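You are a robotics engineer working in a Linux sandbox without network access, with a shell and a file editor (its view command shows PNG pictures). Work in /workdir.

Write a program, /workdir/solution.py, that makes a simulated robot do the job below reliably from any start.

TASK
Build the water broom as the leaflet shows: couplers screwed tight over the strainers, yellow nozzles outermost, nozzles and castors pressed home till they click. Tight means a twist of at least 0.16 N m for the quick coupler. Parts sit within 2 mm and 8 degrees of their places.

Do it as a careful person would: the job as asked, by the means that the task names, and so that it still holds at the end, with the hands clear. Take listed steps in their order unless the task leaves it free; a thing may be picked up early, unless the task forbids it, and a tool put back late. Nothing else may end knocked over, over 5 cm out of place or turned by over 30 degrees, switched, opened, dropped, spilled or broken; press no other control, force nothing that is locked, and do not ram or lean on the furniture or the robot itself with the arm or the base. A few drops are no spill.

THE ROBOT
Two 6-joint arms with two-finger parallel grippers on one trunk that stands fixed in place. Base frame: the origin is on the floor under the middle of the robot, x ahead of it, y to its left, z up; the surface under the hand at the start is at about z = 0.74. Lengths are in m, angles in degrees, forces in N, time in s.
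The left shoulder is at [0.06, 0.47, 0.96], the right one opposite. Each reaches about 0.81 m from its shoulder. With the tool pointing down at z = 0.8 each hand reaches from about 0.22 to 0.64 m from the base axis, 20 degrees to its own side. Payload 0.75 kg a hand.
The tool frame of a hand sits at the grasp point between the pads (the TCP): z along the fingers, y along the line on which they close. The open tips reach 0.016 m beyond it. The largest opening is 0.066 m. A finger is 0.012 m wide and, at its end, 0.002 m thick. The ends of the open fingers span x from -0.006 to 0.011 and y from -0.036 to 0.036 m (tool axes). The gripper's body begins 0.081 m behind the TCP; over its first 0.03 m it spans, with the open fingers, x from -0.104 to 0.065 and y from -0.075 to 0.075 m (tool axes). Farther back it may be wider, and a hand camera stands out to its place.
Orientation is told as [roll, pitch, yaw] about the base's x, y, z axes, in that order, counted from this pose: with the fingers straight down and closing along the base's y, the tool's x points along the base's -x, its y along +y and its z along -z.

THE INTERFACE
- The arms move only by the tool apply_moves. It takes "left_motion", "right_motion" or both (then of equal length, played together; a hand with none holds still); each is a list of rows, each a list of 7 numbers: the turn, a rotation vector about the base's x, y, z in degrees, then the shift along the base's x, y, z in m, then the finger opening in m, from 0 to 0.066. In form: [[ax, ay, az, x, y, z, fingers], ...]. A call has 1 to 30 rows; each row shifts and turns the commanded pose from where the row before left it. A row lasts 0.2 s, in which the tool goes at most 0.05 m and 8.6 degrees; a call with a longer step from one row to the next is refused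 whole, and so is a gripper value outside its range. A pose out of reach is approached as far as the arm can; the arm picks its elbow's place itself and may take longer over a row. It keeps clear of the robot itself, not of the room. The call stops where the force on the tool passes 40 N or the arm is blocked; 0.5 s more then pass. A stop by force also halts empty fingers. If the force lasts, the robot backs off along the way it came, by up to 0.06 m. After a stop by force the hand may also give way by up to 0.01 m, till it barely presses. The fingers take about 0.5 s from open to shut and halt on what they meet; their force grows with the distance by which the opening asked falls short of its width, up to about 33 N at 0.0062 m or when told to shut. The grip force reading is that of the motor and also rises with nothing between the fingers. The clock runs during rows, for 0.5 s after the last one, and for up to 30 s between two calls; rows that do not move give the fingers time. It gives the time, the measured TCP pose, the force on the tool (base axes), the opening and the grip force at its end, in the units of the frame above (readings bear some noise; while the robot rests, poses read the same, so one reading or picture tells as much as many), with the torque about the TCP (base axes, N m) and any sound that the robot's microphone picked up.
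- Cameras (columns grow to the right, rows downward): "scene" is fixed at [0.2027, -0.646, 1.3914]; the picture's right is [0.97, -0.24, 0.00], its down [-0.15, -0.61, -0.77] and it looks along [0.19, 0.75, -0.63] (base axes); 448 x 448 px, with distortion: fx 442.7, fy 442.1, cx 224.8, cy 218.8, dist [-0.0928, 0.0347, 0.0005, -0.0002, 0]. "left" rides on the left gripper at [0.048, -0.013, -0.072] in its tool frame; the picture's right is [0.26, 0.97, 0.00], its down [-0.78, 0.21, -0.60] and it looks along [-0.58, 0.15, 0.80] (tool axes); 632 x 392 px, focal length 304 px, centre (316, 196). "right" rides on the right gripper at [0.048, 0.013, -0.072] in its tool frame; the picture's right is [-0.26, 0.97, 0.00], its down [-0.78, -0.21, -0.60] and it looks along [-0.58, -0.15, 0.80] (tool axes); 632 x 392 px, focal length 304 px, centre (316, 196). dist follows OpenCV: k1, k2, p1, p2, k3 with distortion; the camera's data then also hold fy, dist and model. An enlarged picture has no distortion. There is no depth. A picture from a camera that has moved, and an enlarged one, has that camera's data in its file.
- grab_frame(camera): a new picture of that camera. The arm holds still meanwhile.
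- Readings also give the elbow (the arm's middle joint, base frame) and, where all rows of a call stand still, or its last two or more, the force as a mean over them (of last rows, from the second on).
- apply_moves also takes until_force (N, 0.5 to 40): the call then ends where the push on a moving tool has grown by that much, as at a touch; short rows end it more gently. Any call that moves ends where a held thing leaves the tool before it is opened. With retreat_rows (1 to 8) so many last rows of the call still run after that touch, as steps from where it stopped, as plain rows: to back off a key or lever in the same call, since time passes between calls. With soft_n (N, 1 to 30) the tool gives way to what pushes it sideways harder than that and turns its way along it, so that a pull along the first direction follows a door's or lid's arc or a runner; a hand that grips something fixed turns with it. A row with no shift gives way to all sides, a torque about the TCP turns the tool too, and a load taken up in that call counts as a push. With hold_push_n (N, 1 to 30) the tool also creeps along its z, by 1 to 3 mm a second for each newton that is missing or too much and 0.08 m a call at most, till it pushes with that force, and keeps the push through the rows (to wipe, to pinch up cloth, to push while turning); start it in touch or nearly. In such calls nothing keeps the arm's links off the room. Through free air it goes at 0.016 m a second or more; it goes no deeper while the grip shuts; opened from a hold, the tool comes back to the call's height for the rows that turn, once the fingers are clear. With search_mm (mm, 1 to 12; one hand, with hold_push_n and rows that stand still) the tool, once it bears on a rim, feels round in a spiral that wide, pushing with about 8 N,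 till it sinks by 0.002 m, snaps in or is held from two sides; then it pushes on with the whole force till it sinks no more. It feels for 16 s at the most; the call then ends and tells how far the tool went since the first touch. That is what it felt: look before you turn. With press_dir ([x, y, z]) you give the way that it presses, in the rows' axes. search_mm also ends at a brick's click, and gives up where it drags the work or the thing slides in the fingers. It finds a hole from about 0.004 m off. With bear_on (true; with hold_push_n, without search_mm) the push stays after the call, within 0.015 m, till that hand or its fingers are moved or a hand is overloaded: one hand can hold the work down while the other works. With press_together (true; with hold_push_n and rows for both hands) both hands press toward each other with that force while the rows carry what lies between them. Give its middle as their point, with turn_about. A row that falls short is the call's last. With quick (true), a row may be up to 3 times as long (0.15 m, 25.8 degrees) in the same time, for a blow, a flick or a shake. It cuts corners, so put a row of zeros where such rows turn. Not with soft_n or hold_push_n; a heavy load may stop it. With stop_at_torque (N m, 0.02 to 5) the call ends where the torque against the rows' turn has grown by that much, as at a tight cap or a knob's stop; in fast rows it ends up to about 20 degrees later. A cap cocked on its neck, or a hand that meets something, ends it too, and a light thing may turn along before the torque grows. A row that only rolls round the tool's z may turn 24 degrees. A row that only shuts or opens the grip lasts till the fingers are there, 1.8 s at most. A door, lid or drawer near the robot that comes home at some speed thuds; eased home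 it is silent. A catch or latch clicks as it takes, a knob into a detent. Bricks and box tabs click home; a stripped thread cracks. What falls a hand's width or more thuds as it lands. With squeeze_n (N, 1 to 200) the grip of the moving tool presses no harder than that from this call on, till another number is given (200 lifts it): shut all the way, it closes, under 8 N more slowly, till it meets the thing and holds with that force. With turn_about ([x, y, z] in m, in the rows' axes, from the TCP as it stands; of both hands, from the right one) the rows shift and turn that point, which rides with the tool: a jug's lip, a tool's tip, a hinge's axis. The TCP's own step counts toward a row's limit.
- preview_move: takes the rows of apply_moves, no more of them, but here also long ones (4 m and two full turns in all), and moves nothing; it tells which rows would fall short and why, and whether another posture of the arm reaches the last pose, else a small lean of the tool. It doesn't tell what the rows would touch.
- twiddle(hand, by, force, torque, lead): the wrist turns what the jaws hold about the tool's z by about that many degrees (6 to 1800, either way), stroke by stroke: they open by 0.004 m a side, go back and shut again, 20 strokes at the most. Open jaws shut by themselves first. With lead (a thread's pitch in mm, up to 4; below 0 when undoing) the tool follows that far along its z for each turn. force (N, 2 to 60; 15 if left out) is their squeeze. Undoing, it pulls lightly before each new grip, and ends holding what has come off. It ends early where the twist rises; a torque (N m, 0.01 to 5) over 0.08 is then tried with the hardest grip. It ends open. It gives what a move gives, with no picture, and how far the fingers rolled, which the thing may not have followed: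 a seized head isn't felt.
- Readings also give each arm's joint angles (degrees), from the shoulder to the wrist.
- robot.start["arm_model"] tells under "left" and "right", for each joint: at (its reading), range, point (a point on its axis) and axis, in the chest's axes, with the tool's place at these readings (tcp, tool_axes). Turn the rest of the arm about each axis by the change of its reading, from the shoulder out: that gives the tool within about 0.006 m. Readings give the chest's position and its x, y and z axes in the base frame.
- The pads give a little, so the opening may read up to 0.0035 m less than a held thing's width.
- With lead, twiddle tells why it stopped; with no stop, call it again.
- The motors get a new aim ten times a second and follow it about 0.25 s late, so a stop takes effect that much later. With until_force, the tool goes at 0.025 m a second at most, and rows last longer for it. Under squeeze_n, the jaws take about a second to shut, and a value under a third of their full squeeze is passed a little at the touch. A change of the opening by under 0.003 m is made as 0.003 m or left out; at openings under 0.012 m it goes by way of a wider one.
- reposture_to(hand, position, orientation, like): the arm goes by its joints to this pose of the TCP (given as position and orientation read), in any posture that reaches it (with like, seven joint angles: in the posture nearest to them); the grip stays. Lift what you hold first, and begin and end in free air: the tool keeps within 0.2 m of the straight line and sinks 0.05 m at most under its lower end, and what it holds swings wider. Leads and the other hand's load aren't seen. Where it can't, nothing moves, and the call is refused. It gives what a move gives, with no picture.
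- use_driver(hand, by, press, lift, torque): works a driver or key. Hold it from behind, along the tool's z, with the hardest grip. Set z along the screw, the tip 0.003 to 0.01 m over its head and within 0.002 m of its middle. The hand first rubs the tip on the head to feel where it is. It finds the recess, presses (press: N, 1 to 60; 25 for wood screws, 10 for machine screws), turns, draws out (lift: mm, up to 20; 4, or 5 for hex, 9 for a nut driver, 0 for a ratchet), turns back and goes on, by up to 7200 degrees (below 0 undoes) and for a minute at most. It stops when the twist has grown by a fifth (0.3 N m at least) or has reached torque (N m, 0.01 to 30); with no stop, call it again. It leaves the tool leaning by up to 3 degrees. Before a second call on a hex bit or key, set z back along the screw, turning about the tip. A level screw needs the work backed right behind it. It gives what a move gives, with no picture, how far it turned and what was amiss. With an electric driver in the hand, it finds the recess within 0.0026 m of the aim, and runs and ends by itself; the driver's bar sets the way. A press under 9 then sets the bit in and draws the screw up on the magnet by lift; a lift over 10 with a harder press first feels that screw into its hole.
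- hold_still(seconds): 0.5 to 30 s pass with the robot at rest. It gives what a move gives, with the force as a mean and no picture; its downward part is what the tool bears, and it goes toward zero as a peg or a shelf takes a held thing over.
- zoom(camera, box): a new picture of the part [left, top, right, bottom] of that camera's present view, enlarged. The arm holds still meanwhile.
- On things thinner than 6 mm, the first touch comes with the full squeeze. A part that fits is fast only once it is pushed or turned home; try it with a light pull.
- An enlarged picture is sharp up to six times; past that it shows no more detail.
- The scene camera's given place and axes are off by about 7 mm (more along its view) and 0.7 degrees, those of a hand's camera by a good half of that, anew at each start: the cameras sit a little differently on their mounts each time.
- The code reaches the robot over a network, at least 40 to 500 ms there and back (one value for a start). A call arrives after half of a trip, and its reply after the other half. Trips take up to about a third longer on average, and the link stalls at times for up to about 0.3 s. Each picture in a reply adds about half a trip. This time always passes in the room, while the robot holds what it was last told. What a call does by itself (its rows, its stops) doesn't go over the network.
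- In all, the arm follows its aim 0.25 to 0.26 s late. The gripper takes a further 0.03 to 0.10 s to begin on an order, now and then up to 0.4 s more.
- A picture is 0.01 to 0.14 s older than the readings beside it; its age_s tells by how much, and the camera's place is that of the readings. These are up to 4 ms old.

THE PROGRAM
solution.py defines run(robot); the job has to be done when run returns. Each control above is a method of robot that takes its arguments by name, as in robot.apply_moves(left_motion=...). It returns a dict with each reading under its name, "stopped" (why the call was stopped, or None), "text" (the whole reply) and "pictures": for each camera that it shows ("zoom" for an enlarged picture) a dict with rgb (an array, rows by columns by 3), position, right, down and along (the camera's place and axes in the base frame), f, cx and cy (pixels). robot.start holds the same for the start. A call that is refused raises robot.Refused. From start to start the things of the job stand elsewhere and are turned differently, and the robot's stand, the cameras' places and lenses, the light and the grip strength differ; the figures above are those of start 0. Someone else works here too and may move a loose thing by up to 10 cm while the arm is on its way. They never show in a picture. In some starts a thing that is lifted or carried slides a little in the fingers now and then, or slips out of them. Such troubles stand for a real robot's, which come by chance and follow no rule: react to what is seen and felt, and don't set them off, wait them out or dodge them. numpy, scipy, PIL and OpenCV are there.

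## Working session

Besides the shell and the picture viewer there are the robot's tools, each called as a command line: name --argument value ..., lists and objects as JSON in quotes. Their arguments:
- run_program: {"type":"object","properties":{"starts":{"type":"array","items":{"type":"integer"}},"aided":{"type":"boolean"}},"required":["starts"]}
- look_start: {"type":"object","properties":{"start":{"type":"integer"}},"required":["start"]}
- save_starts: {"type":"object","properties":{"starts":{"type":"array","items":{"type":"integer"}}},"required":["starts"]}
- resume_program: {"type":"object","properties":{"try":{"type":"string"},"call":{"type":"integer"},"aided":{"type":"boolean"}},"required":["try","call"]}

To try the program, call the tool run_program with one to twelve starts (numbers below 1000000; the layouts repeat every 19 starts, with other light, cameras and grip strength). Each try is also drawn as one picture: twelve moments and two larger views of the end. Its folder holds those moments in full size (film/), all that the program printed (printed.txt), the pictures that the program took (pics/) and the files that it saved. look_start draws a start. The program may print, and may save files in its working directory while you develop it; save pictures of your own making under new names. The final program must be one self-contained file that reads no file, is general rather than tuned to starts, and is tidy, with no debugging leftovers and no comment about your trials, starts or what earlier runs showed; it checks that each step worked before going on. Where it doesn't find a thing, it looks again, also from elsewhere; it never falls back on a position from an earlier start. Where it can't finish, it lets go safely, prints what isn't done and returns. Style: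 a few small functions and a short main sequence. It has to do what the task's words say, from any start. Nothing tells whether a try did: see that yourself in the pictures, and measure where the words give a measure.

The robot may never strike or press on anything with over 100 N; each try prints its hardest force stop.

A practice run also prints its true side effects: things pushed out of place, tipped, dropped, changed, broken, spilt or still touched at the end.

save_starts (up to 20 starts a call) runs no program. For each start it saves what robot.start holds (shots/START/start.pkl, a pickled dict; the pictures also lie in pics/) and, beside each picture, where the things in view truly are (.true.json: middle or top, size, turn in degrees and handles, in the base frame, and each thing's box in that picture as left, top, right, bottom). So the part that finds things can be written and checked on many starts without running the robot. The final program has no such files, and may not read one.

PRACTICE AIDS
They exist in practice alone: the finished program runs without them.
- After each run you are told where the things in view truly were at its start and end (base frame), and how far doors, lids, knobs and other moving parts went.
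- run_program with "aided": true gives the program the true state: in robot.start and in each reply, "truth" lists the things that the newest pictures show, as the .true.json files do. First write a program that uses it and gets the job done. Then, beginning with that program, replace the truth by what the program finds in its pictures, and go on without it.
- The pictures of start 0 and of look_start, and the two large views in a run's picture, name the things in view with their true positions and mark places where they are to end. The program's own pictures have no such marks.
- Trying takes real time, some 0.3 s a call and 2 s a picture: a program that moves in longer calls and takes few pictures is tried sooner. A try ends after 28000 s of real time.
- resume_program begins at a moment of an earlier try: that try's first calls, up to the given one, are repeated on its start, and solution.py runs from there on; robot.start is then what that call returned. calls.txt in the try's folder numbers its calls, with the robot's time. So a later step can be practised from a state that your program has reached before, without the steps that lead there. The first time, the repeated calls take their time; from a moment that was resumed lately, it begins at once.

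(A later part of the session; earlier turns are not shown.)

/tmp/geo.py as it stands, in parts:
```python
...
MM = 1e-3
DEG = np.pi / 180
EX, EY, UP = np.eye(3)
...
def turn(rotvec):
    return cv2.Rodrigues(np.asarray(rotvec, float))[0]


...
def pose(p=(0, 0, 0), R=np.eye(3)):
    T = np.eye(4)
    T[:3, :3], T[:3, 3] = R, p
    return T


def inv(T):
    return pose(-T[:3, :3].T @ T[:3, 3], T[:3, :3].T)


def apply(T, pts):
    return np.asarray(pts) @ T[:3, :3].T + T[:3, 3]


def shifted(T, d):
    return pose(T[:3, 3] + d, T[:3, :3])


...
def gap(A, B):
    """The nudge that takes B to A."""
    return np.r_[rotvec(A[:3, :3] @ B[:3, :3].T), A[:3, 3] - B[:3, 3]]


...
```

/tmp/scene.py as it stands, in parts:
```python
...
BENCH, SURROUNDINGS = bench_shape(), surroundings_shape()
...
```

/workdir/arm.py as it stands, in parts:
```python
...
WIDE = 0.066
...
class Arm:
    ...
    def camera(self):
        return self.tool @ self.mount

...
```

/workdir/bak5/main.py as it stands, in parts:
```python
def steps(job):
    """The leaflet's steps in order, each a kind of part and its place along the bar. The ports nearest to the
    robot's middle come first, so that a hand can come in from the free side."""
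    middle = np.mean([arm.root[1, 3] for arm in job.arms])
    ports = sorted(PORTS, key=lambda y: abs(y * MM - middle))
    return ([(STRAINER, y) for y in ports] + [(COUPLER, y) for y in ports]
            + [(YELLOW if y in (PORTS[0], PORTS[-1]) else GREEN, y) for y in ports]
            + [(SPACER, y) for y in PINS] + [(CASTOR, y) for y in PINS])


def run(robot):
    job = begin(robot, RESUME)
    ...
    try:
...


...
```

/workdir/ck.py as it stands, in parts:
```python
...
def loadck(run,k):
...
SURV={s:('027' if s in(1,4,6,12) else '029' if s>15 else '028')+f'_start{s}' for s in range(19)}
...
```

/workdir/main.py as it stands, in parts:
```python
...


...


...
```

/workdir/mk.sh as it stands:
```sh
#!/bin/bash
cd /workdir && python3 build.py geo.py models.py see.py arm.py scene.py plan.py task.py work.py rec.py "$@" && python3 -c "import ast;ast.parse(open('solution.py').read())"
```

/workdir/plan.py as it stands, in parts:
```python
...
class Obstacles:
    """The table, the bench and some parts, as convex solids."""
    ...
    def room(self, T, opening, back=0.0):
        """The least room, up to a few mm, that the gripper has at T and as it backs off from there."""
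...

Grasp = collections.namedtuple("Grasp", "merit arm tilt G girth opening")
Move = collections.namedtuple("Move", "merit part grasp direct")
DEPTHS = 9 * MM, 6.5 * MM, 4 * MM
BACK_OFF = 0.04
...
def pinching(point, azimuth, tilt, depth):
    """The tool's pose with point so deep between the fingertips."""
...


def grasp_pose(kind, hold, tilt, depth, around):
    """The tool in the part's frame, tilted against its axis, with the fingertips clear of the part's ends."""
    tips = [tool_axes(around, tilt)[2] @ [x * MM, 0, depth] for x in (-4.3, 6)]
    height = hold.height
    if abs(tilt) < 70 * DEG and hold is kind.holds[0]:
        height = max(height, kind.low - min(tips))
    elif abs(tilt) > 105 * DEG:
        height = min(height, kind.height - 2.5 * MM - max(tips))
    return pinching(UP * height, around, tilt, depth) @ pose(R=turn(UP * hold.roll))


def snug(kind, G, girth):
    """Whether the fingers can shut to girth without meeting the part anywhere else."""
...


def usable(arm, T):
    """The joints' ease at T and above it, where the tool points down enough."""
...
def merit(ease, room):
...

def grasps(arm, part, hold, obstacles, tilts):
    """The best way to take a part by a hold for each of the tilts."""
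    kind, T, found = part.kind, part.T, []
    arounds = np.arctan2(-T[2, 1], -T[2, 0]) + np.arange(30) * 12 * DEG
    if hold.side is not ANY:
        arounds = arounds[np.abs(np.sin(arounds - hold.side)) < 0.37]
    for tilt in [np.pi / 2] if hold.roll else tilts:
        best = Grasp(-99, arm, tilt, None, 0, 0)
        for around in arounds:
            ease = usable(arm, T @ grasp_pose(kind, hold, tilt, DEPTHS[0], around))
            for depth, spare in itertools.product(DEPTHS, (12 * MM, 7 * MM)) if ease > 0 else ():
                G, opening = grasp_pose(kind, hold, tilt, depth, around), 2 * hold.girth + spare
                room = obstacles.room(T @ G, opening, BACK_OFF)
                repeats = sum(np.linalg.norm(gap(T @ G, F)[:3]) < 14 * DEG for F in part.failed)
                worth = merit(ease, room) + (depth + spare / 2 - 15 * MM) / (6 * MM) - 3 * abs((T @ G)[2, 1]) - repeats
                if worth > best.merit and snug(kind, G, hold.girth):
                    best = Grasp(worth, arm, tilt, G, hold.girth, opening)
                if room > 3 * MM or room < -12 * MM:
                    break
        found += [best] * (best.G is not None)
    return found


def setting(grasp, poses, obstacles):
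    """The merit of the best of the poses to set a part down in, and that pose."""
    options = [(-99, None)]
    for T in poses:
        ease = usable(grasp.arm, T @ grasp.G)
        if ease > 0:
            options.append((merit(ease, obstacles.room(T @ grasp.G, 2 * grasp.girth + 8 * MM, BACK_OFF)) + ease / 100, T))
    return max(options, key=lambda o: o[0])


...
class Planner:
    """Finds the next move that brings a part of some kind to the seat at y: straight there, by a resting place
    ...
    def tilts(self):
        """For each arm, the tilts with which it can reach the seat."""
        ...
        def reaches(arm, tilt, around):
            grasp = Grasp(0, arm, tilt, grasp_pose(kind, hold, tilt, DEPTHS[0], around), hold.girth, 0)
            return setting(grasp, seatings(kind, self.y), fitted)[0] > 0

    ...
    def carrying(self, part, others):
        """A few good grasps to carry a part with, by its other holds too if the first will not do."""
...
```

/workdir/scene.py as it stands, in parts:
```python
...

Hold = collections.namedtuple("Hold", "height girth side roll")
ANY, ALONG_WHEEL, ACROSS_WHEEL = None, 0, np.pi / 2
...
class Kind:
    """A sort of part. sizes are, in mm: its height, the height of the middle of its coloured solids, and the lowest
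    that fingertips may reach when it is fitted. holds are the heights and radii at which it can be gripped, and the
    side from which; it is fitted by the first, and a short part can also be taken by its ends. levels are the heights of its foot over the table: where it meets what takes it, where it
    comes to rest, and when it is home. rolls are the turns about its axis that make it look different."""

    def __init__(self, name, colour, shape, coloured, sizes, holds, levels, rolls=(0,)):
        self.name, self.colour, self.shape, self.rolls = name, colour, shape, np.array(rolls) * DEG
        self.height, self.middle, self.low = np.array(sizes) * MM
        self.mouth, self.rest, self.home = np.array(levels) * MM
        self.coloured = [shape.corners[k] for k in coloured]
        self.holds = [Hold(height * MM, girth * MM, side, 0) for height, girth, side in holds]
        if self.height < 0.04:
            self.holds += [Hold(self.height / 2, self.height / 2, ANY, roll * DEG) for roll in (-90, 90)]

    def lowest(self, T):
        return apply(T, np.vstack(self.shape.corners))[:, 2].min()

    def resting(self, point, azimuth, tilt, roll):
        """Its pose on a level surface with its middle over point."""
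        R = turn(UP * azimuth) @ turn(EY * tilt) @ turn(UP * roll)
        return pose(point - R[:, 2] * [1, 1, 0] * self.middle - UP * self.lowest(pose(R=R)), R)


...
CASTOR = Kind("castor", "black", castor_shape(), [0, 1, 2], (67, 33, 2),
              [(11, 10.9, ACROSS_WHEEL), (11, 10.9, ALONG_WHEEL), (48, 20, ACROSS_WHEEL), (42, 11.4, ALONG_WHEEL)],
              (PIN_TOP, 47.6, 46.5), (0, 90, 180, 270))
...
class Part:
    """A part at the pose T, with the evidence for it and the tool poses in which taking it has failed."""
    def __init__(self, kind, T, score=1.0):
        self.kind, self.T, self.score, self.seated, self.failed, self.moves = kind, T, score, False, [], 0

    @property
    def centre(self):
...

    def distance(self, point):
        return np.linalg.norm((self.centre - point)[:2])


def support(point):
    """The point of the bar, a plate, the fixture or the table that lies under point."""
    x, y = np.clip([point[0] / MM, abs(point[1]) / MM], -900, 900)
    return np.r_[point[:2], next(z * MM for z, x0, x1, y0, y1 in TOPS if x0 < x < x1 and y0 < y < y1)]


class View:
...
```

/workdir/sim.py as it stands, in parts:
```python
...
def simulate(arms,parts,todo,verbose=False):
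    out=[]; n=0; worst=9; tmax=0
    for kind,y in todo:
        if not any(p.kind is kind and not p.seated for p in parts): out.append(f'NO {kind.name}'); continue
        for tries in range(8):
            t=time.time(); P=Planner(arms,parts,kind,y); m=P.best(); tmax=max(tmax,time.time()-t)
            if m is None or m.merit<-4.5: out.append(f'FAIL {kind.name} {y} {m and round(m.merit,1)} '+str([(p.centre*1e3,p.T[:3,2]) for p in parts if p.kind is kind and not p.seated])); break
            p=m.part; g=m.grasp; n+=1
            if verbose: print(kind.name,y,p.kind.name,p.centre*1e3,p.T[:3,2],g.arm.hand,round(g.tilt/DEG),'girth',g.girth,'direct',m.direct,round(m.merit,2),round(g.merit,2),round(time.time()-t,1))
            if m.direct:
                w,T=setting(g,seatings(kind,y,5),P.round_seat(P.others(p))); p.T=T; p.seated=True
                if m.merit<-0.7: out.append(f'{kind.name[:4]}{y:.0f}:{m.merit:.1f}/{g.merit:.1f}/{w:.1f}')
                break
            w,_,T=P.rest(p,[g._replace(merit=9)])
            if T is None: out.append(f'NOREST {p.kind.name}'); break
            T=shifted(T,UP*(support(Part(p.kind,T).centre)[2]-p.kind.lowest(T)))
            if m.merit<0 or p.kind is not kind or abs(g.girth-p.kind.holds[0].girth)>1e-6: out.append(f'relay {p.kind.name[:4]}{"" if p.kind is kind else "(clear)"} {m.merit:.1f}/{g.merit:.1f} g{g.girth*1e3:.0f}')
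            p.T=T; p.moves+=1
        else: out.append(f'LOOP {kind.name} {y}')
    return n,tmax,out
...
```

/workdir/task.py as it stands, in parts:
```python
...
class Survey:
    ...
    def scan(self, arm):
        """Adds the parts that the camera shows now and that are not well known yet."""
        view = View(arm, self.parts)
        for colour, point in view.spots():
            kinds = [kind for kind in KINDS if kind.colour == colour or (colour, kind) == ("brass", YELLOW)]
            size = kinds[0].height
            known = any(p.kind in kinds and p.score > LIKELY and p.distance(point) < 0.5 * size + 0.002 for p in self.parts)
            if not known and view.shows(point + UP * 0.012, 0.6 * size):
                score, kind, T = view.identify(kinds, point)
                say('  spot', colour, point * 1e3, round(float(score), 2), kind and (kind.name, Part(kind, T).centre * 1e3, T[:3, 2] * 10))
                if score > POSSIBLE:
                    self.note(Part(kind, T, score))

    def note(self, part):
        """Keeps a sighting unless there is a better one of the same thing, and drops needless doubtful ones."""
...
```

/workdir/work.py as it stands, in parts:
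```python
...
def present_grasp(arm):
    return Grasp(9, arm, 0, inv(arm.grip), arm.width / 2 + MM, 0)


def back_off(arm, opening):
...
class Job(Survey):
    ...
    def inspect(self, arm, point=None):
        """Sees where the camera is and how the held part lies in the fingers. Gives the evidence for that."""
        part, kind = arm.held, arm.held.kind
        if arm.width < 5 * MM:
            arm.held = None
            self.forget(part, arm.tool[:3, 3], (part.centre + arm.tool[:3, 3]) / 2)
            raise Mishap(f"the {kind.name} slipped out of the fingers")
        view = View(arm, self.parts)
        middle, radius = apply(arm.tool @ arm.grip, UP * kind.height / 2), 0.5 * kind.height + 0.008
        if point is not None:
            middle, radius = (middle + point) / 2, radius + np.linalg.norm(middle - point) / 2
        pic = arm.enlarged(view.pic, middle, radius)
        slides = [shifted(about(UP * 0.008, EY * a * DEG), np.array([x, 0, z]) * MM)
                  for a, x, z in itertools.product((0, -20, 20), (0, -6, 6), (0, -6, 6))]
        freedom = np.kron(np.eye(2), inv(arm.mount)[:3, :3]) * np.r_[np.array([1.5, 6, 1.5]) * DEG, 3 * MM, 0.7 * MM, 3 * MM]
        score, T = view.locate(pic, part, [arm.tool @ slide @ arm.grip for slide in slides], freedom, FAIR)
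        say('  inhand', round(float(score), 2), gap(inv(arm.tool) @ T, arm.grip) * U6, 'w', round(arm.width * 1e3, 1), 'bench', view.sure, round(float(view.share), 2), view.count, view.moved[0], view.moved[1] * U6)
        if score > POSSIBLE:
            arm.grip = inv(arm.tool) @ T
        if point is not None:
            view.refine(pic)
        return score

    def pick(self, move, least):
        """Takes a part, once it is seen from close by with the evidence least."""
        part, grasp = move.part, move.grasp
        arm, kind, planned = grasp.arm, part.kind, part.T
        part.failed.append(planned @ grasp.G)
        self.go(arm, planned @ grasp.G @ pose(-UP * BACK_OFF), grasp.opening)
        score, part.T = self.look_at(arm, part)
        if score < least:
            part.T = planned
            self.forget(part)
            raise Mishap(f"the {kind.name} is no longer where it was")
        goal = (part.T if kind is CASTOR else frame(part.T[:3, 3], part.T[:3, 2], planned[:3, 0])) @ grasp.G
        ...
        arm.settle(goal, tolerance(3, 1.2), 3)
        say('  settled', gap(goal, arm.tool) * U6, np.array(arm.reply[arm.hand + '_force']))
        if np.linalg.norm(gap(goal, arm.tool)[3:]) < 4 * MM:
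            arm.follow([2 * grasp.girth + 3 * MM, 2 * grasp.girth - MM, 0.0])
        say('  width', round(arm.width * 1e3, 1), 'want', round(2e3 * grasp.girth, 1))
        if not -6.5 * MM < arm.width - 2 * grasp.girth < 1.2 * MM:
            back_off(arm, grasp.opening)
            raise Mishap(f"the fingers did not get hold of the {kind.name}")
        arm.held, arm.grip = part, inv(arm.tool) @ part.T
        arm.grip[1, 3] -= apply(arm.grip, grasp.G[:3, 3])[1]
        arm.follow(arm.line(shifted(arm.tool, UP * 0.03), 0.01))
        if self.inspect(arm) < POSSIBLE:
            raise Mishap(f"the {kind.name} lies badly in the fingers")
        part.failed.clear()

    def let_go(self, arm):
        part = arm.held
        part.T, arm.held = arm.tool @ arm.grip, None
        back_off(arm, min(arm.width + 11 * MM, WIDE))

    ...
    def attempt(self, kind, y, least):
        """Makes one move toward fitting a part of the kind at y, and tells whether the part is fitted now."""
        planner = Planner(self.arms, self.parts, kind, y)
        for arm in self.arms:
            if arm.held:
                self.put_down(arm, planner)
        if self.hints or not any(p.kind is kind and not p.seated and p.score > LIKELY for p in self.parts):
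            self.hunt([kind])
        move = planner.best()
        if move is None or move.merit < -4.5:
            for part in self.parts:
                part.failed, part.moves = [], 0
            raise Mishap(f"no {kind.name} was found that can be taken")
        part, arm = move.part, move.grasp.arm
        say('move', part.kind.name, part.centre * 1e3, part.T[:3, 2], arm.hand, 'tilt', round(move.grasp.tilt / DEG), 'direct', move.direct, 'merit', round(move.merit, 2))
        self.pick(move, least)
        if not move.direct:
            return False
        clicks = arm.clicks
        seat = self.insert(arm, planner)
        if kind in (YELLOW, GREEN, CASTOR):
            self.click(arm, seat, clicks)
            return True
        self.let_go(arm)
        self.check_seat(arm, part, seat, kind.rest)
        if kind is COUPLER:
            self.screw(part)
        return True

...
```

```bash
cd /workdir && export OMP_NUM_THREADS=1 OPENBLAS_NUM_THREADS=1 && cat > t17.py <<'E'
from sim import *
import cv2
tiles=[]
def top(parts,focus,label):
    S=2.0; c=focus.centre; img=np.full((300,300,3),255,np.uint8)
    def draw(corners,col):
        uv=np.c_[150-(corners[:,1]-c[1])*1e3*S,150-(corners[:,0]-c[0])*1e3*S]; cv2.polylines(img,[cv2.convexHull(uv.astype(np.int32))],True,col,1)
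    for k in BENCH.corners: draw(k,(120,120,120))
    for p in parts:
        for k in p.kind.shape.corners: draw(apply(p.T,k),(0,0,255) if p is focus else (255,0,0))
    cv2.putText(img,label,(2,12),0,0.45,(0,0,0)); tiles.append(img)
for s in range(19):
    arms,parts,_=loadck(SURV[s],0)
    for a in arms: a.error=np.zeros(6)
    for p in parts:
        P=Planner(arms,parts,p.kind,0)
        g=P.carrying(p,[]) 
        m=max([x.merit for x in g],default=-99)
        if m<0.3:
            b=max(g,key=lambda x:x.merit); T=p.T@b.G
            print(s,p.kind.name,p.centre*1e3,p.T[:3,2],'merit',round(m,1),b.arm.hand,'girth',b.girth*1e3,'open',b.opening*1e3,'tilt',round(b.tilt/DEG),'z',T[:3,2],'ease',round(usable(b.arm,T),1),'room',round(Obstacles([]).room(T,b.opening,BACK_OFF)*1e3,1))
            top(parts,p,f'{s} {p.kind.name} {m:.1f}')
while len(tiles)%5: tiles.append(tiles[0]*0)
cv2.imwrite('v/a.png',np.vstack([np.hstack(tiles[i:i+5]) for i in range(0,len(tiles),5)]))
E
time python3 t17.py
```

```text
2 spacer [-193.   -57.7    4.8] [0. 0. 1.] merit -2.5 left girth 10.9 open 33.8 tilt 15 z [ 0.2 -0.  -1. ] ease 16.3 room -0.7
2 spacer [-50.5  15.    5. ] [-0.  0.  1.] merit -2.2 left girth 10.9 open 33.8 tilt 30 z [ 0.5 -0.2 -0.9] ease 19.4 room -0.3
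4 castor [-114.7    4.9   11.4] [-0.8 -0.5 -0. ] merit -4.3 right girth 20.0 open 47.0 tilt 70 z [ 0.3  0.2 -0.9] ease 18.1 room -3.8
6 castor [-63.9 166.   16.3] [-0.7 -0.7  0.2] merit -1.2 left girth 20.0 open 47.0 tilt 45 z [ 0.2  0.6 -0.8] ease 0.6 room 1.6
7 yellow nozzle [-69.7  58.2  10. ] [ 0.7 -0.7 -0. ] merit -0.6 left girth 10.5 open 28.0 tilt 110 z [ 0.1 -0.4 -0.9] ease 15.1 room 0.5
8 yellow nozzle [ -69.  -151.1    9.7] [-0.9  0.5  0. ] merit -1.1 right girth 5.5 open 18.0 tilt 90 z [ 0.2  0.4 -0.9] ease 11.5 room 1.0
8 green nozzle [-193.7 -110.6    9.8] [-0.6  0.8  0. ] merit -4.1 left girth 10.5 open 28.0 tilt 45 z [ 0.5 -0.5 -0.7] ease 10.8 room -0.3
8 spacer [-112.9  285.5    4.8] [-0. -0.  1.] merit 0.3 left girth 10.9 open 33.8 tilt 0 z [ 0.  0. -1.] ease 30.0 room 0.2
9 yellow nozzle [ -72.  -134.     9.6] [ 0.3 -0.9  0. ] merit -3.7 right girth 13.000000000000002 open 38.00000000000001 tilt 90 z [ 0.2  0.1 -1. ] ease 9.1 room -2.9
10 spacer [ -53.2 -152.7    4.1] [-0.  0.  1.] merit -2.7 right girth 10.9 open 33.8 tilt 15 z [ 0.2  0.1 -1. ] ease 18.2 room -1.3
11 castor [-60.9 131.6  10.2] [ 0.2  1.  -0. ] merit -0.2 left girth 10.9 open 28.8 tilt -70 z [-0.1 -0.4 -0.9] ease 16.1 room 0.1
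11 yellow nozzle [-79.  -56.1   8.8] [ 0.3  1.  -0. ] merit -5.5 right girth 13.000000000000002 open 38.00000000000001 tilt 90 z [ 0.2 -0.1 -1. ] ease 8.7 room -5.5
13 castor [-99.3  12.4  11.1] [ 0.9 -0.3 -0. ] merit -3.0 left girth 20.0 open 52.00000000000001 tilt -110 z [ 0.3 -0.1 -1. ] ease 8.0 room -1.3
14 green nozzle [-57.3 -42.9   8.9] [-0.7 -0.7  0. ] merit 0.0 right girth 10.5 open 28.0 tilt -70 z [ 0.2  0.2 -0.9] ease 16.6 room 0.6
15 green nozzle [-55.5 129.7   8.5] [-0.9 -0.4  0. ] merit -1.2 left girth 10.5 open 33.0 tilt -90 z [ 0.1 -0.2 -1. ] ease 1.9 room 0.2
17 coupler [-191.7  156.3   14.1] [-0.5  0.9  0.1] merit -0.9 left girth 12.85 open 37.699999999999996 tilt -90 z [ 0.3  0.3 -0.9] ease 35.2 room 0.2
17 coupler [-187.4  143.8   15.5] [-0.3  0.9 -0.1] merit -0.1 left girth 13.8 open 39.6 tilt -90 z [ 0.4  0.1 -0.9] ease 23.8 room 2.0
18 castor [-101.9   -0.6   10.5] [ 0.7 -0.7 -0. ] merit -1.0 right girth 10.9 open 28.8 tilt -70 z [-0.1  0.4 -0.9] ease 9.3 room 0.3
real	1m50.494s
user	1m44.941s
sys	0m3.366s
```

View /workdir/v/a.png

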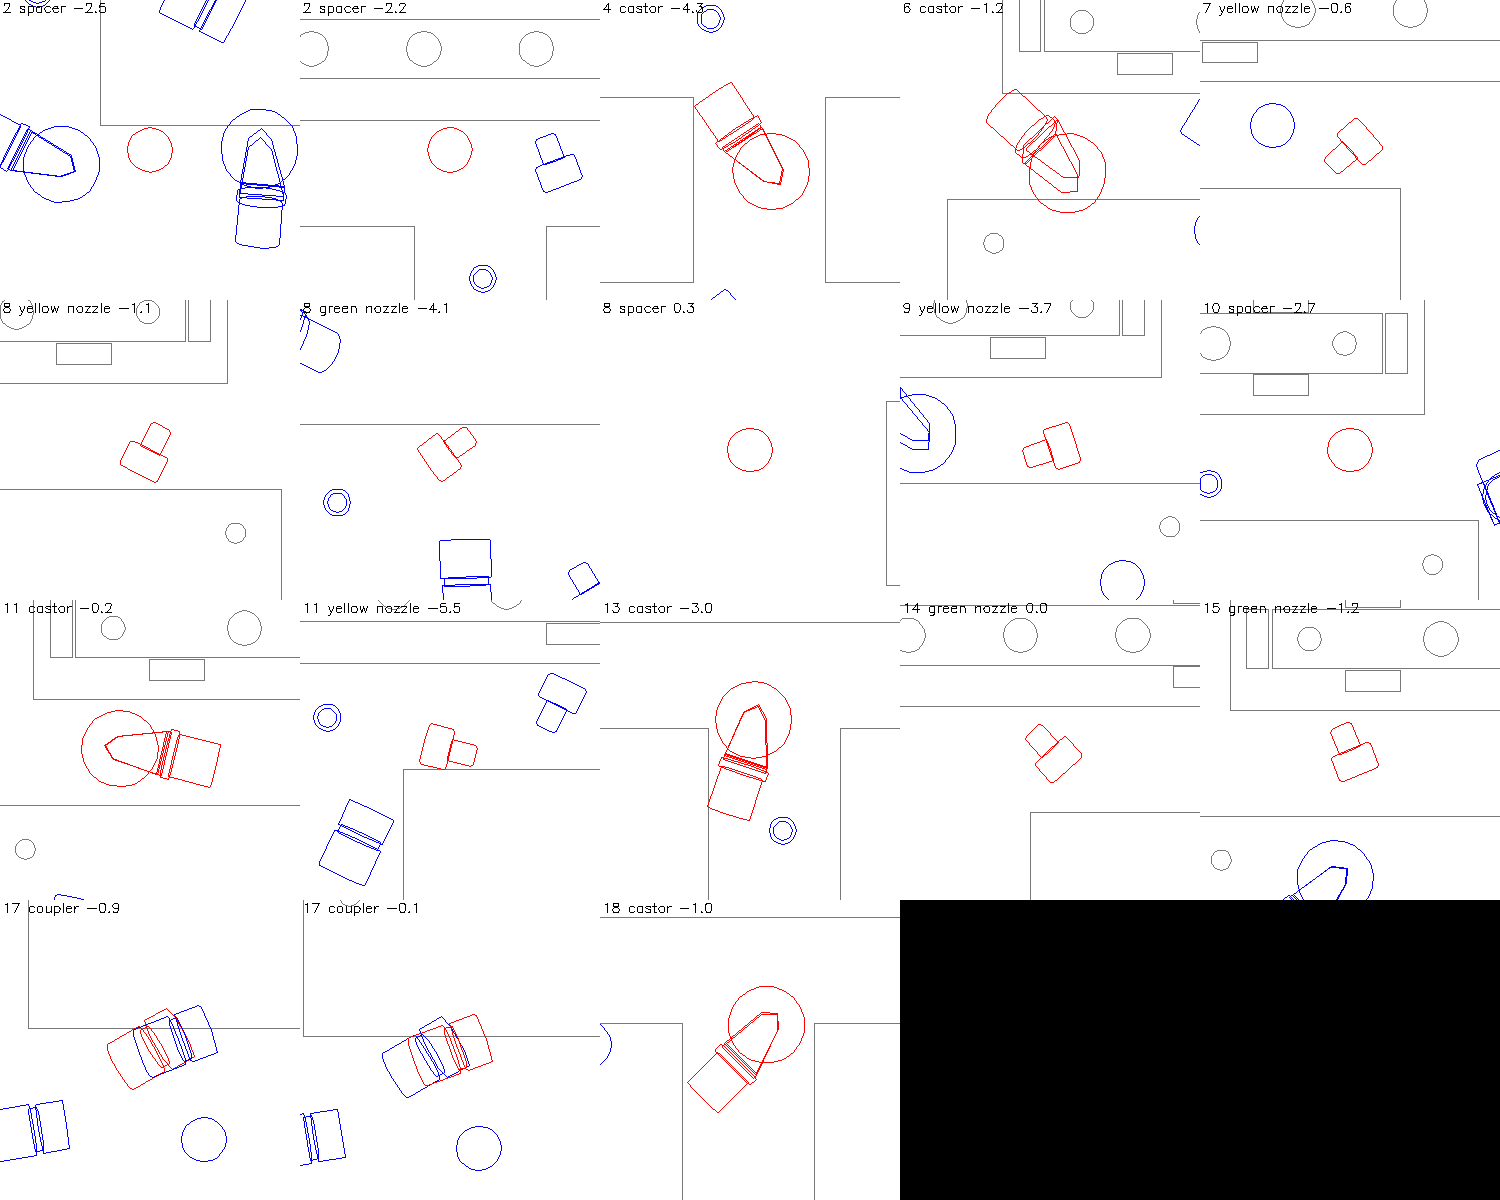

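```bash
cd /workdir && export OMP_NUM_THREADS=1 OPENBLAS_NUM_THREADS=1 && python3 - <<'E'
s=open('scene.py').read()
s=s.replace('"height girth side roll"','"height girth side roll trail", defaults=(0, 0)')
s=s.replace('''holds are the heights and radii at which it can be gripped, and the
    side from which; it is fitted by the first, and a short part can also be taken by its ends. levels''','''holds are the heights and radii at which it can be gripped, the
    side from which, and how far off its axis; it is fitted by the first, and a short part can also be taken by its
    ends. levels''')
s=s.replace('''[Hold(height * MM, girth * MM, side, 0) for height, girth, side in holds]''','''[Hold(height * MM, girth * MM, side, 0, sum(off) * MM) for height, girth, side, *off in holds]''')
s=s.replace("(48, 20, ACROSS_WHEEL)","(48, 19, ACROSS_WHEEL, 3)")
s=s.replace('''        self.kind, self.T, self.score, self.seated, self.failed, self.moves = kind, T, score, False, [], 0
''','''        self.kind, self.T, self.score, self.seated, self.failed, self.moves = kind, T, score, False, [], 0
        self.hold = kind.holds[0]
''')
s=s.replace('''    def distance(self, point):
        return np.linalg.norm((self.centre - point)[:2])
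''','''    def distance(self, point):
        return np.linalg.norm((self.centre - point)[:2])

    def ground(self, eye):
        """Moves the pose along the line of sight from eye, if a few mm will set it on what lies under it."""
        rise, sight = support(self.centre)[2] - self.kind.lowest(self.T), eye - self.centre
        if abs(rise) < 5 * MM:
            self.T = shifted(self.T, sight * rise / sight[2])
        return self
''')
open('scene.py','w').write(s)
s=open('task.py').read()
s=s.replace("self.note(Part(kind, T, score))","self.note(Part(kind, T, score).ground(arm.camera[:3, 3]))")
open('task.py','w').write(s)

s=open('plan.py').read()
s=s.replace('"merit arm tilt G girth opening"','"merit arm hold tilt G opening"')
s=s.replace("return pinching(UP * height, around, tilt, depth) @ pose(R=turn(UP * hold.roll))","return pinching((hold.trail, 0, height), around, tilt, depth) @ pose(R=turn(UP * hold.roll))")
old=s[s.index("def grasps(arm"):s.index("def setting(")]
new='''def grasps(arm, part, hold, obstacles, tilts):
    """The best way to take a part by a hold for each of the tilts. In a tight place the hand may be off centre."""
    kind, T, found = part.kind, part.T, []
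    arounds = np.arctan2(-T[2, 1], -T[2, 0]) + np.arange(30) * 12 * DEG
    if hold.side is not ANY:
        arounds = arounds[np.abs(np.sin(arounds - hold.side)) < 0.37]
    dodges = [side * d for side in (-1, 1) for d in [EY * 2 * MM] + [EX * 4 * MM] * bool(hold.roll)]

    def rate(G, opening, worth):
        room = obstacles.room(T @ G, opening, BACK_OFF)
        repeats = sum(np.linalg.norm(gap(T @ G, F)[:3]) < 14 * DEG for F in part.failed)
        return Grasp(worth + merit(ease, room) - 3 * abs((T @ G)[2, 1]) - repeats, arm, hold, tilt, G, opening), room

    for tilt in [np.pi / 2] if hold.roll else tilts:
        options = []
        for around in arounds:
            ease = usable(arm, T @ grasp_pose(kind, hold, tilt, DEPTHS[0], around))
            for depth, spare in itertools.product(DEPTHS, (12 * MM, 7 * MM)) if ease > 0 else ():
                G, opening = grasp_pose(kind, hold, tilt, depth, around), 2 * hold.girth + spare
                worth = (depth + spare / 2 - 15 * MM) / (6 * MM)
                grasp, room = rate(G, opening, worth)
                options.append((grasp, G))
                if -7 * MM < room < MM and spare < 8 * MM and depth < DEPTHS[0]:
                    options += [(rate(G @ pose(d), opening, worth - 0.5)[0], G) for d in dodges]
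                if room > 3 * MM or room < -14 * MM:
                    break
        options.sort(key=lambda o: -o[0].merit)
        found += itertools.islice((grasp for grasp, G in options if snug(kind, G, hold.girth)), 1)
    return found


'''
s=s.replace(old,new)
s=s.replace("2 * grasp.girth","2 * grasp.hold.girth")
s=s.replace("grasp = Grasp(0, arm, tilt, grasp_pose(kind, hold, tilt, DEPTHS[0], around), hold.girth, 0)","grasp = Grasp(0, arm, hold, tilt, grasp_pose(kind, hold, tilt, DEPTHS[0], around), 0)")
open('plan.py','w').write(s)

s=open('work.py').read()
s=s.replace("Grasp(9, arm, 0, inv(arm.grip), arm.width / 2 + MM, 0)","Grasp(9, arm, arm.held.hold, 0, inv(arm.grip), 0)")
s=s.replace("back_off(arm, min(arm.width + 11 * MM, WIDE))","back_off(arm, 2 * part.hold.girth + 9 * MM)")
s=s.replace("if arm.width < 5 * MM:","if arm.width < part.hold.girth:")
s=s.replace("grasp.girth","hold.girth")
s=s.replace("arm, kind, planned = grasp.arm, part.kind, part.T","arm, hold, kind, planned = grasp.arm, grasp.hold, part.kind, part.T")
s=s.replace('''        arm.held, arm.grip = part, inv(arm.tool) @ part.T
        arm.grip[1, 3] -= apply(arm.grip, grasp.G[:3, 3])[1]''','''        arm.held, arm.grip, part.hold = part, inv(arm.tool) @ part.T, hold
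        arm.grip[1, 3] -= apply(arm.grip, (hold.trail, 0, hold.height))[1]''')
s=s.replace("move.merit < -4.5","move.merit < -7.5")
open('work.py','w').write(s)
for f in ('sim.py','t17.py'):
    s=open(f).read()
    s=s.replace("g.girth","g.hold.girth").replace("b.girth","b.hold.girth").replace("m.merit<-4.5","m.merit<-7.5")
    s=s.replace("    for a in arms: a.error=np.zeros(6)\n","    for a in arms: a.error=np.zeros(6)\n    for p in parts: p.ground(p.centre+UP)\n")
    open(f,'w').write(s)
E
time python3 t17.py
```

```text
4 castor [-114.7    4.9   12.1] [-0.8 -0.5 -0. ] merit -0.7 left girth 19.0 open 45.0 tilt 90 z [ 0.1 -0.2 -1. ] ease 11.2 room 0.7
7 yellow nozzle [-69.7  58.2  10.6] [ 0.7 -0.7 -0. ] merit -0.6 left girth 10.5 open 28.0 tilt 110 z [ 0.1 -0.4 -0.9] ease 15.1 room 0.6
8 yellow nozzle [ -69.  -151.1   10.5] [-0.9  0.5  0. ] merit -0.7 right girth 5.5 open 18.0 tilt 90 z [ 0.2  0.4 -0.9] ease 11.5 room 1.8
8 green nozzle [-193.7 -110.6   10.5] [-0.6  0.8  0. ] merit -0.9 left girth 10.5 open 28.0 tilt 45 z [ 0.5 -0.5 -0.7] ease 10.7 room 0.1
9 yellow nozzle [ -72.  -134.    10.5] [ 0.3 -0.9  0. ] merit 0.0 right girth 13.000000000000002 open 33.0 tilt 90 z [ 0.2  0.1 -1. ] ease 8.8 room 1.2
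11 yellow nozzle [-79.  -56.1  10.5] [ 0.3  1.  -0. ] merit -4.6 right girth 13.000000000000002 open 33.0 tilt 90 z [ 0.2 -0.1 -1. ] ease 8.5 room -2.0
15 green nozzle [-55.5 129.7  10.5] [-0.9 -0.4  0. ] merit -0.2 left girth 10.5 open 33.0 tilt -90 z [ 0.1 -0.2 -1. ] ease 1.6 room 2.2
17 coupler [-191.7  156.3   14.4] [-0.5  0.9  0.1] merit -0.8 left girth 12.85 open 37.699999999999996 tilt -90 z [ 0.3  0.3 -0.9] ease 35.2 room 0.6
17 coupler [-187.4  143.8   14.2] [-0.3  0.9 -0.1] merit -0.7 left girth 13.8 open 39.6 tilt -90 z [ 0.4  0.1 -0.9] ease 23.7 room 0.7
18 castor [-101.9   -0.6   12.3] [ 0.7 -0.7 -0. ] merit 0.0 left girth 19.0 open 45.0 tilt 125 z [ 0.4 -0.4 -0.8] ease 11.9 room 0.6
real	1m47.594s
user	1m46.171s
sys	0m1.242s
```

```bash
cd /workdir && export OMP_NUM_THREADS=1 OPENBLAS_NUM_THREADS=1 && (timeout 570 python3 sim.py 2,4,6,8,9,10 > v/s1.txt 2>&1 & timeout 570 python3 sim.py 11,12,13,15,17,18 > v/s2.txt 2>&1; wait); cat v/s1.txt v/s2.txt | cut -c1-420; ./mk.sh main.py
```

```text
2 | moves | 19 | t | 35 | tmax | 8
4 | moves | 20 | t | 20 | tmax | 3 | relay cast -0.7/-0.7 g19
6 | moves | 22 | t | 22 | tmax | 3 | relay coup 2.8/2.9 g18 | relay coup 1.4/1.4 g14 | relay yell 0.6/0.6 g13 | relay cast 1.4/1.4 g19
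8 | moves | 23 | t | 42 | tmax | 4 | relay coup 2.3/2.3 g18 | relay gree 2.2/2.2 g6 | gree28:-1.1/-1.0/3.3 | relay yell -0.7/-0.7 g6
9 | moves | 21 | t | 32 | tmax | 6 | relay gree 1.1/1.1 g6 | relay yell 0.0/0.0 g13
10 | moves | 26 | t | 45 | tmax | 4 | relay coup 2.9/2.9 g18 | relay coup 1.5/1.5 g14 | relay gree 2.2/2.3 g6 | relay yell 2.3/2.3 g6 | relay gree 2.2/2.2 g6
11 | moves | 21 | t | 58 | tmax | 12 | relay yell -4.6/-4.6 g13
12 | moves | 24 | t | 86 | tmax | 20 | relay stra -1.0/2.1 g7 | relay gree 1.2/1.2 g13
13 | moves | 20 | t | 25 | tmax | 4 | relay cast 0.7/0.7 g19
15 | moves | 22 | t | 25 | tmax | 5 | relay coup 2.9/2.9 g14 | relay gree -0.2/-0.2 g10
17 | moves | 19 | t | 32 | tmax | 8 | relay coup -0.7/-0.7 g14
18 | moves | 20 | t | 23 | tmax | 3 | NO yellow nozzle | relay cast 0.0/0.0 g19
```

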